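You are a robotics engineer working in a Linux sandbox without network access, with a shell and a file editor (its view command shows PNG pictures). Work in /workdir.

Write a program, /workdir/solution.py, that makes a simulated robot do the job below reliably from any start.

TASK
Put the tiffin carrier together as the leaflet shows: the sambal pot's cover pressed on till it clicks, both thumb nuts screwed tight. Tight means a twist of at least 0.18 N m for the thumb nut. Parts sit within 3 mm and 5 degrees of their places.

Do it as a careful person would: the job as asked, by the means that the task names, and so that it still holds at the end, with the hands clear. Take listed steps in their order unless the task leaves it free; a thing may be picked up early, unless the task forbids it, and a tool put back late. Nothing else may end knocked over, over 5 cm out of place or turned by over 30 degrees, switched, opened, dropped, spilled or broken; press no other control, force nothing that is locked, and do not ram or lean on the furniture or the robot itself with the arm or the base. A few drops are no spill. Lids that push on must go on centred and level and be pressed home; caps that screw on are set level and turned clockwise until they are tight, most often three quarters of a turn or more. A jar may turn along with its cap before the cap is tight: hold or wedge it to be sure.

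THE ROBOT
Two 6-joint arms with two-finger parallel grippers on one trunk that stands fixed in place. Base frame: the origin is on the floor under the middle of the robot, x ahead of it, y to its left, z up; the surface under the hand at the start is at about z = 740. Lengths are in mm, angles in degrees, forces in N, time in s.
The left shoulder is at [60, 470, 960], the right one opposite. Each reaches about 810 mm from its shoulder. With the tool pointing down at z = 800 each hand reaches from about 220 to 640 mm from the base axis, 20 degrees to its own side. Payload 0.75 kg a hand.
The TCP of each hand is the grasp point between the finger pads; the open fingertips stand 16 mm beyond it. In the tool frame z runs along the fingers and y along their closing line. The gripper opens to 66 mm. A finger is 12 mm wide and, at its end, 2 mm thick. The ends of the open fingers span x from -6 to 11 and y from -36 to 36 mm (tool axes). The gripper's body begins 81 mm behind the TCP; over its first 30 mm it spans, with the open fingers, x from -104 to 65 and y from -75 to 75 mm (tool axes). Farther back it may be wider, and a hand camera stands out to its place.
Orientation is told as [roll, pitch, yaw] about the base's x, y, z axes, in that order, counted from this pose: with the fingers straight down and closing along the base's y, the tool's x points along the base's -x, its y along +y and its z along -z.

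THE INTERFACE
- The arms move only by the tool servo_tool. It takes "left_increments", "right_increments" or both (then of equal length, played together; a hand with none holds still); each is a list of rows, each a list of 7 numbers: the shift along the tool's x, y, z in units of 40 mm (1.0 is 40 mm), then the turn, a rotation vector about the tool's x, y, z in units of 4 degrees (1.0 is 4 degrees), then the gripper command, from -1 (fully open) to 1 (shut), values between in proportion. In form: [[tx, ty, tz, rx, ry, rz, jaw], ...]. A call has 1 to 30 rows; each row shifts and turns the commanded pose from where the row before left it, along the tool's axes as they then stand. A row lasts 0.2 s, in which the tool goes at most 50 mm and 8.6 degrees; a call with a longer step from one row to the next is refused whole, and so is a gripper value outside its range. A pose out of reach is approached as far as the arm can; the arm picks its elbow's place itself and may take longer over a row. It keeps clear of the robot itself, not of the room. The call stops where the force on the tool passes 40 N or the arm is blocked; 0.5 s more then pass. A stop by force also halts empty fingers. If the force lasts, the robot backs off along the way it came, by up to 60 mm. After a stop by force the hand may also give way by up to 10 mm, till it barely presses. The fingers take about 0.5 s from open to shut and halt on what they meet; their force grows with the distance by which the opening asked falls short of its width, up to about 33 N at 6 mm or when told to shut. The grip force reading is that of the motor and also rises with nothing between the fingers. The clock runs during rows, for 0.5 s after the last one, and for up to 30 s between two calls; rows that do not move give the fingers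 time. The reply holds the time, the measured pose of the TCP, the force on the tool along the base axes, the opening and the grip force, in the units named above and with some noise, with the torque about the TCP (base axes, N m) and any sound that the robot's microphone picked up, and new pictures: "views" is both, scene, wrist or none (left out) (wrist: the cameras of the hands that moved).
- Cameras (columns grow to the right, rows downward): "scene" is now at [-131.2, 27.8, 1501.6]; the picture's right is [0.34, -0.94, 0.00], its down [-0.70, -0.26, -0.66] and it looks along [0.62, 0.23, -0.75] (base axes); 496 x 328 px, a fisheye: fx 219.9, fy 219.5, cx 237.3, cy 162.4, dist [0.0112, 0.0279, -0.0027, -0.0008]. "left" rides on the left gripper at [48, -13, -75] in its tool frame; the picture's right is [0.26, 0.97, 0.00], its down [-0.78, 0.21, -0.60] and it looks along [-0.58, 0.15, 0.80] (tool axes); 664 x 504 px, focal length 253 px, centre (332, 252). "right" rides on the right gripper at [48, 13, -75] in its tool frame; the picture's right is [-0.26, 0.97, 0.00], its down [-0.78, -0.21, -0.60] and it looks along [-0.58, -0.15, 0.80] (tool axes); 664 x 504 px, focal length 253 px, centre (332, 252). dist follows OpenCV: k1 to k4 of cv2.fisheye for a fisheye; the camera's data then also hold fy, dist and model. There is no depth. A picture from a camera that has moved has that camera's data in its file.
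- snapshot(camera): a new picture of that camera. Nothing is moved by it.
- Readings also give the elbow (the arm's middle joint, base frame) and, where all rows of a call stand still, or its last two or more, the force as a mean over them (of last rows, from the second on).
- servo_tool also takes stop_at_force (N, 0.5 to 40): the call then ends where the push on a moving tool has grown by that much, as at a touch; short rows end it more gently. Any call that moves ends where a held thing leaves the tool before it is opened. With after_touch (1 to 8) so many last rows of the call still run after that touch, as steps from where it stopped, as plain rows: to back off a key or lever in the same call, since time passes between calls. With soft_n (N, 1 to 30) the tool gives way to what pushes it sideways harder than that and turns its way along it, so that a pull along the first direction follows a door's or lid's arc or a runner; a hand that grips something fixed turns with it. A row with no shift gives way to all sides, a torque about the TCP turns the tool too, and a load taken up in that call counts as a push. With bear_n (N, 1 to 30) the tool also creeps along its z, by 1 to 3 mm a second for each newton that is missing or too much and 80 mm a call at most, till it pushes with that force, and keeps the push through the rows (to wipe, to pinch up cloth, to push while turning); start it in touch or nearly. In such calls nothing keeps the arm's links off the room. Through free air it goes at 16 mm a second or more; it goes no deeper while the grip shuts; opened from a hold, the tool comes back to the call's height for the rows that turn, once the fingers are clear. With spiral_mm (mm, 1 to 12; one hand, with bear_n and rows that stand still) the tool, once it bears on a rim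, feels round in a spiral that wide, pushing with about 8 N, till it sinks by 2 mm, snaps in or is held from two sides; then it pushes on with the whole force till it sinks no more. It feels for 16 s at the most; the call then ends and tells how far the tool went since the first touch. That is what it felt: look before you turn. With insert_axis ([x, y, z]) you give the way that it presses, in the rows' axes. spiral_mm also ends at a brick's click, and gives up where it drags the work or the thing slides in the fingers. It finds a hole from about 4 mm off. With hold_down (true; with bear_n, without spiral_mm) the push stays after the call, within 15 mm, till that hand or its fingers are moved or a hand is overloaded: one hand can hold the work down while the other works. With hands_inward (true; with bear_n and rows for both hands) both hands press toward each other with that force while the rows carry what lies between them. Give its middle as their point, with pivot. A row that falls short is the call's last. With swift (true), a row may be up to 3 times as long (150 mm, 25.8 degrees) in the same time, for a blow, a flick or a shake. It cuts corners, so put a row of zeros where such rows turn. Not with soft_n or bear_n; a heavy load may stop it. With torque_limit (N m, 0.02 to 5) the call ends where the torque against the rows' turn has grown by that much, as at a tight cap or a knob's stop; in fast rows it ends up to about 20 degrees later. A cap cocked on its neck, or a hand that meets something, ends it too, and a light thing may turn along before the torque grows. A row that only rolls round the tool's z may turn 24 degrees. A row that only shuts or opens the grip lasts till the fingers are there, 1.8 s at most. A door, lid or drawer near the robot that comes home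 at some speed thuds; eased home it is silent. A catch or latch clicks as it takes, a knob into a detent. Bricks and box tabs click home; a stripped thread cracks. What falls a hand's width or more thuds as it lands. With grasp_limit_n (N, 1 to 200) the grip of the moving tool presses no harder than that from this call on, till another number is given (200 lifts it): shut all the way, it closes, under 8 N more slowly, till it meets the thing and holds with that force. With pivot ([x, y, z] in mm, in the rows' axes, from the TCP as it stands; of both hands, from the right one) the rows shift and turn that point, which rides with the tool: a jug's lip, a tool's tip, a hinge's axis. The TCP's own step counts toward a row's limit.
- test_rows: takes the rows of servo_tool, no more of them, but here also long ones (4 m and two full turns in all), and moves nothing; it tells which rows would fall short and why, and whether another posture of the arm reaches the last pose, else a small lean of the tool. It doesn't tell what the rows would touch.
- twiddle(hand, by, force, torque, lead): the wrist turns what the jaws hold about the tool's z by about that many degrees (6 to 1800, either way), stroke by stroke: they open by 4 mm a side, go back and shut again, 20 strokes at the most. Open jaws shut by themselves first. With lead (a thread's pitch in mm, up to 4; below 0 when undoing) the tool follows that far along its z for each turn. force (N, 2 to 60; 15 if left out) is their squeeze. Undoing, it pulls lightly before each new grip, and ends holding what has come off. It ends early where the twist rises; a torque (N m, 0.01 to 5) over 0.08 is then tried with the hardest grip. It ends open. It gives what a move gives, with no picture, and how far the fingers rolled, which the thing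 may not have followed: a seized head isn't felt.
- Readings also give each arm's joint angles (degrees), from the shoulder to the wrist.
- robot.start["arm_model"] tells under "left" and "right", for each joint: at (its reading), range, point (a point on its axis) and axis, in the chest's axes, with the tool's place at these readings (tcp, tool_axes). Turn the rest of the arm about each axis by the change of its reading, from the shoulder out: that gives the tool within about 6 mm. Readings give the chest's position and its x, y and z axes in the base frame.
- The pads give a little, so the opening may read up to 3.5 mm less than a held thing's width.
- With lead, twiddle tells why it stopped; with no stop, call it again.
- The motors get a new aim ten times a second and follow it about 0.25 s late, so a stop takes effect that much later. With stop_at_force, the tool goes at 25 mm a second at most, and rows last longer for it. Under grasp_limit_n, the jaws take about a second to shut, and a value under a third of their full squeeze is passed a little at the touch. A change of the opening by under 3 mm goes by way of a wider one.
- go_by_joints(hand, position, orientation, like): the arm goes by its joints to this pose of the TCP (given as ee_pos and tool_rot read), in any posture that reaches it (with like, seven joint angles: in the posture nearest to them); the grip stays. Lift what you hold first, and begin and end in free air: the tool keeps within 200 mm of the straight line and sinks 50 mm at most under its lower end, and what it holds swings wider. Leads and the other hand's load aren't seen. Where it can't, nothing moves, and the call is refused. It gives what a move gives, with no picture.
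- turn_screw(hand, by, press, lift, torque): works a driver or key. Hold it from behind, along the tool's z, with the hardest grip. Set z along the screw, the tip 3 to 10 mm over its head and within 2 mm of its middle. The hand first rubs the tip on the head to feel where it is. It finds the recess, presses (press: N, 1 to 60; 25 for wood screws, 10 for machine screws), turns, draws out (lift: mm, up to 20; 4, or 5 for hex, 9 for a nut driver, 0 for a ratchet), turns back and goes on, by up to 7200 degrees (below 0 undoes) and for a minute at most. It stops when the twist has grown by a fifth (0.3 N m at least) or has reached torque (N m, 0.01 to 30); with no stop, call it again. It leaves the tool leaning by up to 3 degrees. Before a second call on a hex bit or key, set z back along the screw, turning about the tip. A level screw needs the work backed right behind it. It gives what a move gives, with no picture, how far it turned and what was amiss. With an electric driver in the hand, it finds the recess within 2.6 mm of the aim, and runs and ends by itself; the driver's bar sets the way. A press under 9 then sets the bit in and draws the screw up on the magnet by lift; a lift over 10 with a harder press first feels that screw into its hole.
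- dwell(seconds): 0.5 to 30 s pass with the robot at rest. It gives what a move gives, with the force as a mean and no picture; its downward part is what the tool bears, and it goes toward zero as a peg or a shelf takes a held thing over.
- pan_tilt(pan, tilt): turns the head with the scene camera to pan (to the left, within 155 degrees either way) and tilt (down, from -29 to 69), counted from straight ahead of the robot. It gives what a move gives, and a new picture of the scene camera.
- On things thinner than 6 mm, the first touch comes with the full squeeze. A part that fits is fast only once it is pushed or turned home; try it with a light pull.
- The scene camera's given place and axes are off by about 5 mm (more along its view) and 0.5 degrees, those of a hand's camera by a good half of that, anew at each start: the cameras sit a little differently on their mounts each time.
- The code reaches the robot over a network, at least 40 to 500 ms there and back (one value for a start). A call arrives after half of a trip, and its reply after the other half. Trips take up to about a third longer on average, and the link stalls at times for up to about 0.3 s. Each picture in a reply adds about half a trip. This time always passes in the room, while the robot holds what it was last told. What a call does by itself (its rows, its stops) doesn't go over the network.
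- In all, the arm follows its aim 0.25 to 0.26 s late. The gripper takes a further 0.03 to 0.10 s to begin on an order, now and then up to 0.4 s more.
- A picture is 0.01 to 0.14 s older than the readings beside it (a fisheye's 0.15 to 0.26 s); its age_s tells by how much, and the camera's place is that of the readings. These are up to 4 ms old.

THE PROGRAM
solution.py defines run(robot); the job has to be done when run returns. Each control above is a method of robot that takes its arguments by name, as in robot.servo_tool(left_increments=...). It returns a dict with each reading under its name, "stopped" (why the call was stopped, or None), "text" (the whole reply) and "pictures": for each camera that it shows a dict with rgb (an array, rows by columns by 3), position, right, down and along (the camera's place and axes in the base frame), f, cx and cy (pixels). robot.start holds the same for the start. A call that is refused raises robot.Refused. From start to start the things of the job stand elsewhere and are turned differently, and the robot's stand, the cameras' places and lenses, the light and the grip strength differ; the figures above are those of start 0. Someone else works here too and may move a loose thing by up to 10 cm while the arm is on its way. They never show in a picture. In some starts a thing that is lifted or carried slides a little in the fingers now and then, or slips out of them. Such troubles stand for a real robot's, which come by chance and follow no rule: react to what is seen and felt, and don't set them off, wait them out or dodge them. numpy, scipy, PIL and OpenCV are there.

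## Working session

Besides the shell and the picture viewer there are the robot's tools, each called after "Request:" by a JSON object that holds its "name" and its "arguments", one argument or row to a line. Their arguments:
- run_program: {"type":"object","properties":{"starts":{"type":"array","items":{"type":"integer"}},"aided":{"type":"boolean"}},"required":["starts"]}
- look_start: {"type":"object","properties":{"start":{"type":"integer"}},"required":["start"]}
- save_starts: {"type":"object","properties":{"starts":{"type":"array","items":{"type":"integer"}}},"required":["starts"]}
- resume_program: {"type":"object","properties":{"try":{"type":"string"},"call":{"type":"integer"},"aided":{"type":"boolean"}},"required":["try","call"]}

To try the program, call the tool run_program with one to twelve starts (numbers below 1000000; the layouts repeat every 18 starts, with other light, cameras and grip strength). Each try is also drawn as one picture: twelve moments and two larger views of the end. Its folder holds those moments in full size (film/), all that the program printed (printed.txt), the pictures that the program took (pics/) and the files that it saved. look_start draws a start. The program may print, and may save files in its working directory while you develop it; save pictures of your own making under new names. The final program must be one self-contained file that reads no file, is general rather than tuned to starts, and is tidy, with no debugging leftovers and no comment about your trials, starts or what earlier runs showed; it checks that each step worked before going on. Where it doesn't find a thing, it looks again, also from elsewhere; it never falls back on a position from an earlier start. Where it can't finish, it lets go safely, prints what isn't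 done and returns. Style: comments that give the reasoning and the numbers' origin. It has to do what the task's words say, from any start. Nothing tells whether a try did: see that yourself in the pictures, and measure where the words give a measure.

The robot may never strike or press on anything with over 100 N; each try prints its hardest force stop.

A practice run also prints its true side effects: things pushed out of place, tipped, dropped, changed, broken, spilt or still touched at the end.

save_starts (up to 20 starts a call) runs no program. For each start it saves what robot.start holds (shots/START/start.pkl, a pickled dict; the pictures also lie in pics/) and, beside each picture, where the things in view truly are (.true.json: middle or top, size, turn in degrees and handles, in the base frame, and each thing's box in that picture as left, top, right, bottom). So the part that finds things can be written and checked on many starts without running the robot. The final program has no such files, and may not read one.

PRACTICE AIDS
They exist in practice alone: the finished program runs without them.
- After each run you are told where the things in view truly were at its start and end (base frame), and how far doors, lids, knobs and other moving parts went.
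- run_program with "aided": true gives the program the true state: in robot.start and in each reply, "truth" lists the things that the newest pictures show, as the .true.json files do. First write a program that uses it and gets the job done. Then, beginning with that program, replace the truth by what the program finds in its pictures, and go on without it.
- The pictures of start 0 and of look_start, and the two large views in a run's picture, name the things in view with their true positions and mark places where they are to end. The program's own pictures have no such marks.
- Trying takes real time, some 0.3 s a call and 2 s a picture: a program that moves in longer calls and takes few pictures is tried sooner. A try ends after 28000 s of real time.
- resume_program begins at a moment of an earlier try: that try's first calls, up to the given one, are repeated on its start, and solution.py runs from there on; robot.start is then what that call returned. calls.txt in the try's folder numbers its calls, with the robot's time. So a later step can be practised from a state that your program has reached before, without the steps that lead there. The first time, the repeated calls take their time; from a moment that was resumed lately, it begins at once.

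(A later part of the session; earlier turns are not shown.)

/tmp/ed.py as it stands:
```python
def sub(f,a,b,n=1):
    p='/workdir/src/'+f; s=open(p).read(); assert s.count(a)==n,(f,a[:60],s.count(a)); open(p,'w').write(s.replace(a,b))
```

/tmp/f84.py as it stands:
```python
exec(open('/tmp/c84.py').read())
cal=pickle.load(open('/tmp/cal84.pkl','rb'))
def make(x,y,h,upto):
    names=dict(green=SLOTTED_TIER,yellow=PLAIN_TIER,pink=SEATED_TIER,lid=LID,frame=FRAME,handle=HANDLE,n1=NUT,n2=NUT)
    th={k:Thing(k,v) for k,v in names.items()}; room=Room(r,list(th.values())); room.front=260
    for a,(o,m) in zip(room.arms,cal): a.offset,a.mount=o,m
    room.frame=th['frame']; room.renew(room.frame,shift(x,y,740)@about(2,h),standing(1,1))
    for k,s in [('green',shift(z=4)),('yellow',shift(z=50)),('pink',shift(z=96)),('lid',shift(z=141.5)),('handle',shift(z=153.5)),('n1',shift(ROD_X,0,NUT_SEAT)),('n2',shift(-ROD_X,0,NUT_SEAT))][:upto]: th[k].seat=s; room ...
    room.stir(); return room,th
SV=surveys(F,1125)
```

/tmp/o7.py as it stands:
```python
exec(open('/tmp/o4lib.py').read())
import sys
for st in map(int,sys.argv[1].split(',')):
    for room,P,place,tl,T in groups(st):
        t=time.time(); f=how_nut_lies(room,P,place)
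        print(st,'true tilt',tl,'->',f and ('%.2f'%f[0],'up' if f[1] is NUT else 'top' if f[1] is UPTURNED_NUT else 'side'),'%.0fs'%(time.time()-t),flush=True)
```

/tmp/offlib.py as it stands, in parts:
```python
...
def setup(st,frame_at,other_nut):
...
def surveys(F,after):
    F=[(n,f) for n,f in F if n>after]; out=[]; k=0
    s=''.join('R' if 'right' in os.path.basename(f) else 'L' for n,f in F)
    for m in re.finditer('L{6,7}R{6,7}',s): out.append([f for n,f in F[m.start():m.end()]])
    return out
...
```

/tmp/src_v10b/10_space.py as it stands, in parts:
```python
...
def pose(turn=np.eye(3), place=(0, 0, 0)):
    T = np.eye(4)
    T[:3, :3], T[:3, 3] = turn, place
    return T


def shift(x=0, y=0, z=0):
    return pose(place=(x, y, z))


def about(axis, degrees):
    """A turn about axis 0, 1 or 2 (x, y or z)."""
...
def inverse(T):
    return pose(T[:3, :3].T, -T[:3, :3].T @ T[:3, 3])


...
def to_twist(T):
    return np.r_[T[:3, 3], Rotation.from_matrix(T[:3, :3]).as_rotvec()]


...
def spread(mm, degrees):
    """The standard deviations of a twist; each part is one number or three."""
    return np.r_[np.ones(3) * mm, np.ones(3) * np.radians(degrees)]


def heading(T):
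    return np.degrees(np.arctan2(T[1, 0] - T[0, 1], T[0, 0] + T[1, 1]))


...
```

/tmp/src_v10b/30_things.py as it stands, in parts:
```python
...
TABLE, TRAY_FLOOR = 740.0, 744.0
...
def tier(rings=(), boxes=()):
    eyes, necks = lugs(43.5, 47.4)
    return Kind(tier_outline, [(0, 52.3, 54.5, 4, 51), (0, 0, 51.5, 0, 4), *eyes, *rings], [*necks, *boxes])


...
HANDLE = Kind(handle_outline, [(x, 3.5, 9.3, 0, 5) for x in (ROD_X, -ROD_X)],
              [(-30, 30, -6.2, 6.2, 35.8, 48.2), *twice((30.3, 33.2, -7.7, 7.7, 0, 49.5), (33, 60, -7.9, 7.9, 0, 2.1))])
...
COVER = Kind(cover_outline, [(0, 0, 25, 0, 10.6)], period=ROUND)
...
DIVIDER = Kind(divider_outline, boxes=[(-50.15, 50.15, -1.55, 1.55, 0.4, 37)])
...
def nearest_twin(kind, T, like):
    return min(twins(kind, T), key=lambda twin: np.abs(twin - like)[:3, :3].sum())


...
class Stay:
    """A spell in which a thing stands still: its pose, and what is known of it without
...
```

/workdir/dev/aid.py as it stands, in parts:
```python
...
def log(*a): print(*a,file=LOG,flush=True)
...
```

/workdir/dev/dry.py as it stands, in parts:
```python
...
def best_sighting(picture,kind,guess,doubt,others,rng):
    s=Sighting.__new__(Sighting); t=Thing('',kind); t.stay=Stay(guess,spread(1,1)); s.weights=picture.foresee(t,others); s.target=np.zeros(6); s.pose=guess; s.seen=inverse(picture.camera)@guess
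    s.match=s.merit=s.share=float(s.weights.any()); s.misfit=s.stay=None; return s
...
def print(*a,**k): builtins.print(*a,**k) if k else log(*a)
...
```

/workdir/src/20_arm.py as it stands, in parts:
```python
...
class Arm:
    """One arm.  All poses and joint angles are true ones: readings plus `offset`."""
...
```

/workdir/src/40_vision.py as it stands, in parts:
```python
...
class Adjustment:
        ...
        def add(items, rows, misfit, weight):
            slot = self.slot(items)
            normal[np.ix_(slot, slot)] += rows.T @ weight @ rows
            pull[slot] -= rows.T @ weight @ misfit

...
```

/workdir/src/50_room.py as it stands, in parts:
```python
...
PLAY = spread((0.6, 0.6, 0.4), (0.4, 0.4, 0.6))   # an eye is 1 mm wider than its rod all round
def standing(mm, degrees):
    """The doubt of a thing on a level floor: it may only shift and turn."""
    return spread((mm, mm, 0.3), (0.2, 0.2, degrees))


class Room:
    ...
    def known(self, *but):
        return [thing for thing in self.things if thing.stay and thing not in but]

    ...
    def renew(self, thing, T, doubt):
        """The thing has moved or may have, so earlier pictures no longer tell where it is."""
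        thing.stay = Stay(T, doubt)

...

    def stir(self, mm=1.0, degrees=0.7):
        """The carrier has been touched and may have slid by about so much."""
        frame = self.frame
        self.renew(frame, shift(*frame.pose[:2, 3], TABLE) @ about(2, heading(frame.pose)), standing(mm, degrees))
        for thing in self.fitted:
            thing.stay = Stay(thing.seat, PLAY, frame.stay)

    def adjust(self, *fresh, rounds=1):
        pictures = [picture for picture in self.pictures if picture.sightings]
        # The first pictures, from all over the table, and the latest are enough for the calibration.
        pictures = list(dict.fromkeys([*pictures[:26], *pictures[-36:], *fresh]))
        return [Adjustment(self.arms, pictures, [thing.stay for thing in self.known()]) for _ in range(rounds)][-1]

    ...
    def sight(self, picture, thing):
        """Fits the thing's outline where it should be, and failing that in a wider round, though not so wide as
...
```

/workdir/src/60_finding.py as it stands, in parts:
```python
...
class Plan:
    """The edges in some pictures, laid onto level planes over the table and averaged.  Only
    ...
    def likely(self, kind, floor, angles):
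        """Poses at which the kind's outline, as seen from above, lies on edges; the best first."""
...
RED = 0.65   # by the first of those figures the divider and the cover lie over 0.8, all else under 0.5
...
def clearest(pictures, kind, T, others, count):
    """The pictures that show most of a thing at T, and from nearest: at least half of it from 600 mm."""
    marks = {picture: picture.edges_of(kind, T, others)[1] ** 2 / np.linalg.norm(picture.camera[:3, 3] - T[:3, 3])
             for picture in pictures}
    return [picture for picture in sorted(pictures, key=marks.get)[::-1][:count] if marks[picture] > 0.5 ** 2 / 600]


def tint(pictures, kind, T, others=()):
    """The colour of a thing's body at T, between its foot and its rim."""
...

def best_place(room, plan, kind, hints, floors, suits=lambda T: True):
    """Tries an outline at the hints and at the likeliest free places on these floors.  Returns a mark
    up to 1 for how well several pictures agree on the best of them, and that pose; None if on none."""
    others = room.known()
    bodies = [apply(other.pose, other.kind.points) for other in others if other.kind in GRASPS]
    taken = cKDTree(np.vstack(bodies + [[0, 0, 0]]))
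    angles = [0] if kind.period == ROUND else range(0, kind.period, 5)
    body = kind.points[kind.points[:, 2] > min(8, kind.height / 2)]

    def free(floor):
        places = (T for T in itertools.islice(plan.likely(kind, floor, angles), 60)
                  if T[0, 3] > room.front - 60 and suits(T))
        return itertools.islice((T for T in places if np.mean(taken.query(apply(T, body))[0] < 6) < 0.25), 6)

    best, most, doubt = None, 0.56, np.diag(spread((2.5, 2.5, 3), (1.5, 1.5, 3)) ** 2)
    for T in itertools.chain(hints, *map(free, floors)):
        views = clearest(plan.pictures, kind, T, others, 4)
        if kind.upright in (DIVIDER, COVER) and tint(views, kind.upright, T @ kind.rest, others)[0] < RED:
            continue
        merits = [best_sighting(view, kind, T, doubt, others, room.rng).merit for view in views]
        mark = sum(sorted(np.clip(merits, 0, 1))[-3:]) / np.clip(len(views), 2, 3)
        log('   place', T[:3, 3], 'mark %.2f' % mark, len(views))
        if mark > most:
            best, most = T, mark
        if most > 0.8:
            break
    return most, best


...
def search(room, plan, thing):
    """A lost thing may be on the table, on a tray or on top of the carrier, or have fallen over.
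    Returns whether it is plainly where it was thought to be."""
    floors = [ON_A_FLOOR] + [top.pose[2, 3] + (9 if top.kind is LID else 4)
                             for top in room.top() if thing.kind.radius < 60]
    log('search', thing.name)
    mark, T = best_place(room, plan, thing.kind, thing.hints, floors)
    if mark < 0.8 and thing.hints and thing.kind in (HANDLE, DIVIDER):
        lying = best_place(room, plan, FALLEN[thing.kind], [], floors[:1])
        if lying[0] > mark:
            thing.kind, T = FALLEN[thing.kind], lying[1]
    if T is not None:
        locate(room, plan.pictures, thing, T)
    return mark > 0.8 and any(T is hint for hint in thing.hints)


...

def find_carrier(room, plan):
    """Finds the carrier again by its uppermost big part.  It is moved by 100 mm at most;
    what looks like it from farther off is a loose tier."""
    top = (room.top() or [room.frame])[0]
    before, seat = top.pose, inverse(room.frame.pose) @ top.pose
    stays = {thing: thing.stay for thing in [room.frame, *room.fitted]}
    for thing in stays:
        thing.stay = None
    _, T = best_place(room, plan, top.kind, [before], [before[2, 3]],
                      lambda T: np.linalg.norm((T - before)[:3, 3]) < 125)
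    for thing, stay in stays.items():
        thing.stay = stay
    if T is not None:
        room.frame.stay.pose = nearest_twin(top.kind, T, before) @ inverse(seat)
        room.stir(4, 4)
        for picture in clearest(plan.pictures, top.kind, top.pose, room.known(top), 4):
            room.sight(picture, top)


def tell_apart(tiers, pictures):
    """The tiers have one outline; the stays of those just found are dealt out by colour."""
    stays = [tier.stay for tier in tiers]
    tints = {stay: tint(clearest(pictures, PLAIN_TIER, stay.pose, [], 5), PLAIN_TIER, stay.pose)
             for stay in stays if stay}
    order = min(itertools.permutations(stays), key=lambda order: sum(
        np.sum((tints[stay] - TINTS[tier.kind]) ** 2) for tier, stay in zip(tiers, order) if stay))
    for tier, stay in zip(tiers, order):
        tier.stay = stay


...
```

```bash
cd /workdir; cat > /tmp/e6.py <<'EOF'
exec(open('/tmp/ed.py').read())
s=open('/workdir/src/60_finding.py').read()
a=s.index('def find_carrier(room, plan):'); b=s.index('def tell_apart')
s=s[:a]+'''def find_carrier(room, plan):
    """Finds the carrier again by its uppermost big part, and by the handle, which shows best how it is turned.
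    It is moved by 100 mm at most; what looks like it from farther off is a loose tier."""
    top = (room.top() or [room.frame])[0]
    parts = [top] + [thing for thing in room.fitted if thing.kind is HANDLE]
    before, seat = top.pose, inverse(room.frame.pose) @ top.pose
    places = itertools.islice(plan.likely(top.kind, before[2, 3], range(0, top.kind.period, 5)), 60)
    near = (nearest_twin(top.kind, T, before) for T in places if np.linalg.norm((T - before)[:3, 3]) < 125)
    best, most = before, FAIR
    for T in itertools.chain([before], itertools.islice(near, 6)):
        # The whole carrier is tried there, since its parts hide each other.
        room.stir(4, 4, T @ inverse(seat))
        mark = np.mean([mark_at(room, plan.pictures, part.kind, part.pose, room.known(part)) for part in parts])
        log('   carrier', T[:3, 3], heading(T), 'mark %.2f' % mark)
        if mark > most:
            best, most = T, mark
        if most > PLAIN:
            break
    room.stir(4, 4, best @ inverse(seat))
    for part in parts if most > FAIR else []:
        for picture in clearest(plan.pictures, part.kind, part.pose, room.known(part), 4):
            room.sight(picture, part)


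'''+s[b:]
open('/workdir/src/60_finding.py','w').write(s)
sub('60_finding.py','''def best_place(room, plan, kind, hints, floors, suits=lambda T: True):
    """Tries an outline at the hints and at the likeliest free places on these floors.  Returns a mark
    up to 1 for how well several pictures agree on the best of them, and that pose; None if on none."""
''','''FAIR, PLAIN = 0.56, 0.8   # stray edges get a mark below the first; above the second there is no need to look further


def mark_at(room, pictures, kind, T, others):
    """Up to 1: how well the clearest pictures agree on a thing at about T."""
    views, doubt = clearest(pictures, kind, T, others, 4), np.diag(spread((2.5, 2.5, 3), (1.5, 1.5, 3)) ** 2)
    if kind.upright in (DIVIDER, COVER) and tint(views, kind.upright, T @ kind.rest, others)[0] < RED:
        return 0
    merits = [best_sighting(view, kind, T, doubt, others, room.rng).merit for view in views]
    return sum(sorted(np.clip(merits, 0, 1))[-3:]) / np.clip(len(views), 2, 3)


def best_place(room, plan, kind, hints, floors):
    """Tries an outline at the hints and at the likeliest free places on these floors.
    Returns the best mark and that pose; None for the pose if it fits nowhere."""
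''')
sub('60_finding.py','''        places = (T for T in itertools.islice(plan.likely(kind, floor, angles), 60)
                  if T[0, 3] > room.front - 60 and suits(T))
''','''        places = (T for T in itertools.islice(plan.likely(kind, floor, angles), 60) if T[0, 3] > room.front - 60)
''')
sub('60_finding.py','''    best, most, doubt = None, 0.56, np.diag(spread((2.5, 2.5, 3), (1.5, 1.5, 3)) ** 2)
    for T in itertools.chain(hints, *map(free, floors)):
        views = clearest(plan.pictures, kind, T, others, 4)
        if kind.upright in (DIVIDER, COVER) and tint(views, kind.upright, T @ kind.rest, others)[0] < RED:
            continue
        merits = [best_sighting(view, kind, T, doubt, others, room.rng).merit for view in views]
        mark = sum(sorted(np.clip(merits, 0, 1))[-3:]) / np.clip(len(views), 2, 3)
        log('   place', T[:3, 3], 'mark %.2f' % mark, len(views))
        if mark > most:
            best, most = T, mark
        if most > 0.8:
''','''    best, most = None, FAIR
    for T in itertools.chain(hints, *map(free, floors)):
        mark = mark_at(room, plan.pictures, kind, T, others)
        log('   place', T[:3, 3], 'mark %.2f' % mark)
        if mark > most:
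            best, most = T, mark
        if most > PLAIN:
''')
sub('60_finding.py','if mark < 0.8 and thing.hints','if mark < PLAIN and thing.hints')
sub('60_finding.py','return mark > 0.8 and any','return mark > PLAIN and any')
sub('50_room.py','''    def stir(self, mm=1.0, degrees=0.7):
        """The carrier has been touched and may have slid by about so much."""
        frame = self.frame
        self.renew(frame, shift(*frame.pose[:2, 3], TABLE) @ about(2, heading(frame.pose)), standing(mm, degrees))
        for thing in self.fitted:
            thing.stay = Stay(thing.seat, PLAY, frame.stay)
''','''    def stir(self, mm=1.0, degrees=0.7, T=None):
        """The carrier has been touched and may have slid by about so much, from where it was or from T."""
        T = self.frame.pose if T is None else T
        self.renew(self.frame, shift(*T[:2, 3], TABLE) @ about(2, heading(T)), standing(mm, degrees))
        for thing in self.fitted:
            thing.stay = Stay(thing.seat, PLAY, self.frame.stay)
''')
EOF
python3 /tmp/e6.py; grep -n "best_place(\|\bPLAIN\b\|\bFAIR\b" src/*.py dev/aid.py | cut -c1-150; sed -n '/^def nearest_twin/,/^def /p;/^class Thing/,/^class /p' src/*.py | head -50
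cat > /tmp/g84.py <<'EOF'
exec(open('/tmp/f84.py').read())
def go(room,P,tag):
    room.pictures+=P; t=time.time(); find_carrier(room,Plan(P,2.5)); room.adjust(rounds=3)
    print(tag,'->',np.round(room.frame.pose[:2,3],1),round(heading(room.frame.pose),1),sum(len(p.sightings) for p in P),'sightings %.0fs'%(time.time()-t),flush=True)
import __main__
CALIBRATION_DOUBT=CALIBRATION_DOUBT*1
if sys.argv[1]=='a':
    for k,b in ((0,(330,20,35)),(2,(315,32,50)),(4,(400,-20,10)),(6,(315,32,60)),(5,(315,32,-150))):
        room,th=make(*b,7)
        for a in room.arms: a.corr=a.corrections
        Arm.corrections=property(lambda a:(np.r_[a.offset,to_twist(inverse(a.told_mount)@a.mount)]-a.corr)) if k<0 else Arm.corrections
        go(room,[pic(room,f) for f in SV[k]],(k,b))
else:
    for st,(fr,nut,after,_) in CASES.items():
        for d in ((0,0,0),(30,-40,25)):
            room,th,F=setup(st,np.add(fr,d),nut); th['nut2'].stay=None; go(room,[pic(room,f) for f in surveys(F,after)[-1]],(st,fr,d))
EOF
python3 /tmp/g84.py a > /tmp/a0.txt 2>&1 & python3 /tmp/g84.py b > /tmp/a1.txt 2>&1; wait; cat /tmp/a0.txt /tmp/a1.txt | cut -c1-250
```

```text
src/60_finding.py:197:FAIR, PLAIN = 0.56, 0.8   # stray edges get a mark below the first; above the second there is no need to look further
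src/60_finding.py:209:def best_place(room, plan, kind, hints, floors):
src/60_finding.py:222:    best, most = None, FAIR
src/60_finding.py:228:        if most > PLAIN:
src/60_finding.py:248:    mark, T = best_place(room, plan, thing.kind, thing.hints, floors)
src/60_finding.py:249:    if mark < PLAIN and thing.hints and thing.kind in (HANDLE, DIVIDER):
src/60_finding.py:250:        lying = best_place(room, plan, FALLEN[thing.kind], [], floors[:1])
src/60_finding.py:255:    return mark > PLAIN and any(T is hint for hint in thing.hints)
src/60_finding.py:278:        mark, found = best_place(room, plan, kind, [T @ about(2, angle)], [])
src/60_finding.py:312:    best, most = before, FAIR
src/60_finding.py:320:        if most > PLAIN:
src/60_finding.py:323:    for part in parts if most > FAIR else []:
def nearest_twin(kind, T, like):
    return min(twins(kind, T), key=lambda twin: np.abs(twin - like)[:3, :3].sum())


class Thing:
class Thing:
    def __init__(self, name, kind):
    def __init__(self, name, kind):
        self.name, self.kind = name, kind
        self.name, self.kind = name, kind
        self.stay = None       # where it is now; None while it is not found
        self.stay = None       # where it is now; None while it is not found
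        self.hints = []        # poses at which to look for it first, should it be lost
        self.hints = []        # poses at which to look for it first, should it be lost
        self.holder = None     # the arm that holds it
        self.holder = None     # the arm that holds it
        self.seat = None       # its pose in the frame's axes, once it is fitted
        self.seat = None       # its pose in the frame's axes, once it is fitted
        self.is_snug = False   # for a nut: it has met the handle
        self.is_snug = False   # for a nut: it has met the handle


    @property
    @property
    def pose(self):
    def pose(self):
        return self.holder.tcp @ self.holder.grip if self.holder else self.stay.pose
        return self.holder.tcp @ self.holder.grip if self.holder else self.stay.pose




class Stay:
class Stay:
    """A spell in which a thing stands still: its pose, and what is known of it without
    pictures.  That is `guess`, in the axes of the stay `base` if it rides on another thing,
    and `doubt`, given as standard deviations or as a covariance in its own axes."""

    def __init__(self, guess, doubt, base=None):
        self.base = base
        self.expect(guess, doubt)
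        self.pose = self.expected.copy()

    def expect(self, guess, doubt):
        self.guess, self.doubt = guess.copy(), doubt if doubt.ndim == 2 else np.diag(doubt ** 2)

    @property
    def expected(self):
        return self.base.pose @ self.guess if self.base else self.guess

(0, (330, 20, 35)) -> [314.3  21.9] 60.9 7 sightings 3s
(2, (315, 32, 50)) -> [316.5  27.8] 59.1 2 sightings 6s
(4, (400, -20, 10)) -> [313.4  33.4] 59.3 5 sightings 5s
(6, (315, 32, 60)) -> [313.6  30.4] 59.1 6 sightings 1s
(5, (315, 32, -150)) -> [314.7  29.9] -119.8 5 sightings 5s
(81, (330, -3, -146), (0, 0, 0)) -> [329.5  -2.9] -146.0 7 sightings 1s
(81, (330, -3, -146), (30, -40, 25)) -> [330.9  -1.3] -145.9 7 sightings 4s
(75, (331, 2, -142), (0, 0, 0)) -> [333.2  -2. ] -141.4 5 sightings 8s
(75, (331, 2, -142), (30, -40, 25)) -> [331.1  -2. ] -146.8 5 sightings 9s
```

```bash
cd /workdir; cp -r src /tmp/src_v11; (timeout 280 python3 dev/dry.py dev/main.py 12 > /tmp/dry_out.txt 2>&1 &); python3 dev/final.py /workdir/solution.py; cp solution.py /tmp/solution_v11.py; sed -n '/^def is_shifted/,/^def is_seated/p' src/80_job.py | head -90; timeout 100 python3 /tmp/o7.py 46,47 2>&1 | tail -3; for i in $(seq 50); do grep -q calls /tmp/dry_out.txt && break; sleep 4; done; cut -c1-400 /tmp/dry_out.txt; tail -8 /tmp/dry_12.txt | cut -c1-150
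```

```text
undefined set()
unused in leaflet_outline {'eye'}
attrs set only set()
2669 lines; over 120: 0 over 130: []
def is_shifted(room):
    return np.linalg.norm((room.frame.pose - room.site)[:2, 3]) > 30 or tightening_spare(room, room.frame.pose) < 2


def reach_for_rod(room, site):
    """Brings a hand before the rod that has farther to go to the site.  A low hold tilts the carrier least:
    under the top tier's eye, or else over it, or at the very tip or the nut that is there.
    Returns the arm, the pose for its hand and the width of what it is to hold, or None."""
    frame = room.frame
    x = max((ROD_X, -ROD_X), key=lambda x: np.linalg.norm((site - frame.pose) @ (x, 0, 0, 1)))
    nuts = [thing for thing in room.fitted if thing.kind is NUT and thing.seat[0, 3] * x > 0]
    arms = sorted(room.arms, key=lambda arm: np.linalg.norm(apply(frame.pose, (x, 0, 0)) - arm.shoulder))
    for (z, width), arm in itertools.product([(110, 6), (156, 6), (ROD_TOP, 25 if nuts else 6)], arms):
        opening = width + 18
        there = Clearance(arm, opening, room.shapes(frame, *room.fitted))
        shut = Clearance(arm, width, room.shapes(frame, *nuts))
        tools = [Grasp((x, 0, z), width, opening, angle, lean).tool
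                 for angle in range(0, 360, 15) for lean in (*LEANS, 55, -55)]
        tools = [frame.pose @ tool for tool in tools
                 if there.of_hand(site @ tool) > 5 and shut.of_hand(frame.pose @ tool) > 1.5
                 and all(arm.reach(site @ tool @ back, 4) is not None for back in (shift(), STAND_OFF))]
        room.park(arm.other)
        with contextlib.suppress(Trouble):
            return arm, reach_in(room, arm, tools, opening, Clearance(arm, opening, room.shapes(), arm.other)), width
    return None


def draw_back(room):
    """Slides a carrier that has been shifted back to its site, where the hands reach the nuts.
    Returns whether a hand has found room to do so."""
    frame = room.frame
    room.stir(2, 2)
    room.measure((room.top() or [frame])[0], [], FOOT * ROD_X, 1.2, room.arms)
    site = nearest_twin(FRAME, room.site, frame.pose)
    way = reach_for_rod(room, site)
    if not way:
        return False
    arm, T, width = way
    arm.settle(T @ shift(z=-25), PAD, within=1.5, height=3)
    arm.settle(T, PAD, within=1.5, height=1.5, touching=True)
    arm.set_opening(0)
    log('draw back', arm.side, arm.width, arm.miss(T, PAD), truth(room, frame))
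    if not width - 3.5 < arm.width < width + 2:
        raise Trouble(f"the fingers closed to {arm.width:.0f} mm on the carrier's rod")
    T = site @ inverse(frame.pose) @ arm.tcp
    arm.follow(list(arm.line(arm.tcp, T, step=5)), pace=4, touching=True)
    arm.settle(T, PAD, within=3, height=3, touching=True)
    log('   drawn', arm.miss(T, PAD), arm.reply[arm.side + '_wrist_force'], room.robot.snapshot(camera='scene')['text'][:0], truth(room, (room.top() or [frame])[0]))
    frame.stay.pose = site
    room.stir(8, 8)
    arm.set_opening(width + 18)
    arm.steer(arm.tcp @ STAND_OFF, touching=True)
    return True


def landmarks(room, base):
    """The carrier's uppermost big part, and then `base`, which it helps to find."""
    return list(dict.fromkeys([*room.top(), base]))


class Joint:
    """How a thing goes into the carrier.  `seat` is its place in the axes of `base`.  On the way
    down, its `points` first meet the base `meets` mm above the seat, where they have `play` mm
    of room all round.  From `shown` mm above the seat both sides of the joint can be seen."""

    def __init__(self, thing, base, seat, points, meets, shown, play):
        self.thing, self.base, self.seat, self.points = thing, base, seat, np.array(points, float)
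        self.meets, self.shown, self.play = meets, shown, play

    def goal(self, up=0):
        return shift(z=up) @ level(self.base.pose @ self.seat)

    def turn_like(self, T):
        """Turns the seat to the heading of T, one of its twins."""
        self.seat = self.seat @ about(2, heading(inverse(self.goal()) @ T))

    def offsets(self, up=0):
        """Where each point, or the one so many mm above it, is from its place at the seat."""
        points = self.points + (0, 0, up)
        return apply(inverse(self.goal()) @ self.thing.pose, points) - points


def on_rods(thing, frame, seat, eye_height):
    meets = ROD_TOP - eye_height - seat
    return Joint(thing, frame, shift(z=seat), [(ROD_X, 0, eye_height), (-ROD_X, 0, eye_height)], meets, meets + 20, 1.0)


def mate(room, arm, joint):
    """Starts the held thing into its joint.  The arm scatters by about as much as there is play,
    so a try may end on the edge: then the thing is lifted, measured anew and tried again.  A
46 true tilt 90 -> ('0.79', 'side') 14s
47 true tilt 180 -> ('0.78', 'top') 15s
<string>:806: RuntimeWarning: invalid value encountered in divide
12 167s 538 calls ['site [330.   0. 740.] 35.0 []', 'aside sambal pot [ 460. -255.  744.] right', 'aside thumb nut [ 505. -285.  744.] right', 'aside thumb nut [445. 195. 744.] left'] ['The tiffin carrier is put together.']
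The thumb nut on the left has taken 0.30 N m.
DONE tightening the nuts 0.0
Done with tightening the nuts.
CALL 693 cpu 166 135 MB
DONE clearing the hands 0.0
Done with clearing the hands.
CALL 699 cpu 166 135 MB
The tiffin carrier is put together.
```

```bash
cd /workdir; python3 - <<'EOF'
import glob,os,time,collections
ts=sorted(os.stat(d).st_mtime for d in glob.glob('/tmp/bash_jobs.*/*'))
print([(time.strftime('%H:%M',time.gmtime(a)),round((b-a)/60)) for a,b in zip(ts,ts[1:]) if b-a>600][-14:])
B=collections.defaultdict(list)
for d in sorted(glob.glob('runs/*_start*')):
    try: l=open(d+'/calls.txt').read().strip().split('\n'); B[d[5:8]].append((float(l[-1].split()[1]),len(l),sum('snapshot' in x for x in l)))
    except Exception: pass
for b,v in list(B.items())[-14:]: print(b,len(v),'max s %d calls %d pics %d'%max(v),'| total s %d'%sum(x[0] for x in v))
EOF
```

```text
[]
015 1 max s 670 calls 389 pics 81 | total s 670
016 8 max s 1336 calls 784 pics 209 | total s 4073
017 1 max s 1161 calls 667 pics 162 | total s 1161
018 1 max s 1360 calls 728 pics 176 | total s 1360
019 1 max s 2184 calls 1307 pics 216 | total s 2184
020 1 max s 2146 calls 1309 pics 217 | total s 2146
021 5 max s 2379 calls 1222 pics 259 | total s 11096
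022 12 max s 2478 calls 1181 pics 254 | total s 25893
023 12 max s 2540 calls 1295 pics 275 | total s 25190
024 2 max s 2369 calls 1374 pics 304 | total s 4419
025 12 max s 1325 calls 791 pics 196 | total s 10743
026 12 max s 3397 calls 1932 pics 575 | total s 29559
028 12 max s 2872 calls 1270 pics 430 | total s 10434
030 4 max s 2602 calls 1496 pics 300 | total s 8283
```

```bash
cd /workdir; python3 - <<'EOF'
import glob,os,time
fs=[(os.stat(f).st_mtime,f) for p in ('/tmp/*','/tmp/*/*','/workdir/dev/*','/workdir/src/*') for f in glob.glob(p) if os.path.isfile(f)]
fs=sorted(x for x in fs if x[0]>time.time()-16*3600)
for (a,f),(b,g) in zip(fs,fs[1:]):
    if b-a>1200: print(time.strftime('%H:%M',time.gmtime(a)),round((b-a)/60),'min',os.path.basename(f),'->',os.path.basename(g))
EOF
```

```text
11:56 24 min sights.pkl -> dryA.txt
12:30 38 min t1.py -> probe6.py
13:08 34 min probe6.py -> t2.py
13:58 63 min t7.py -> log.txt
15:15 120 min o1 -> 10_space.py
17:24 76 min 90_run.py -> ms.py
18:56 79 min t8.py -> seat.py
20:29 52 min text.txt -> z.png
21:58 98 min 90_run.py -> before.py
23:39 67 min solution_v9.py -> sheet.py
01:06 51 min text.txt -> o4lib.py
02:06 70 min text.txt -> sheet.png
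```

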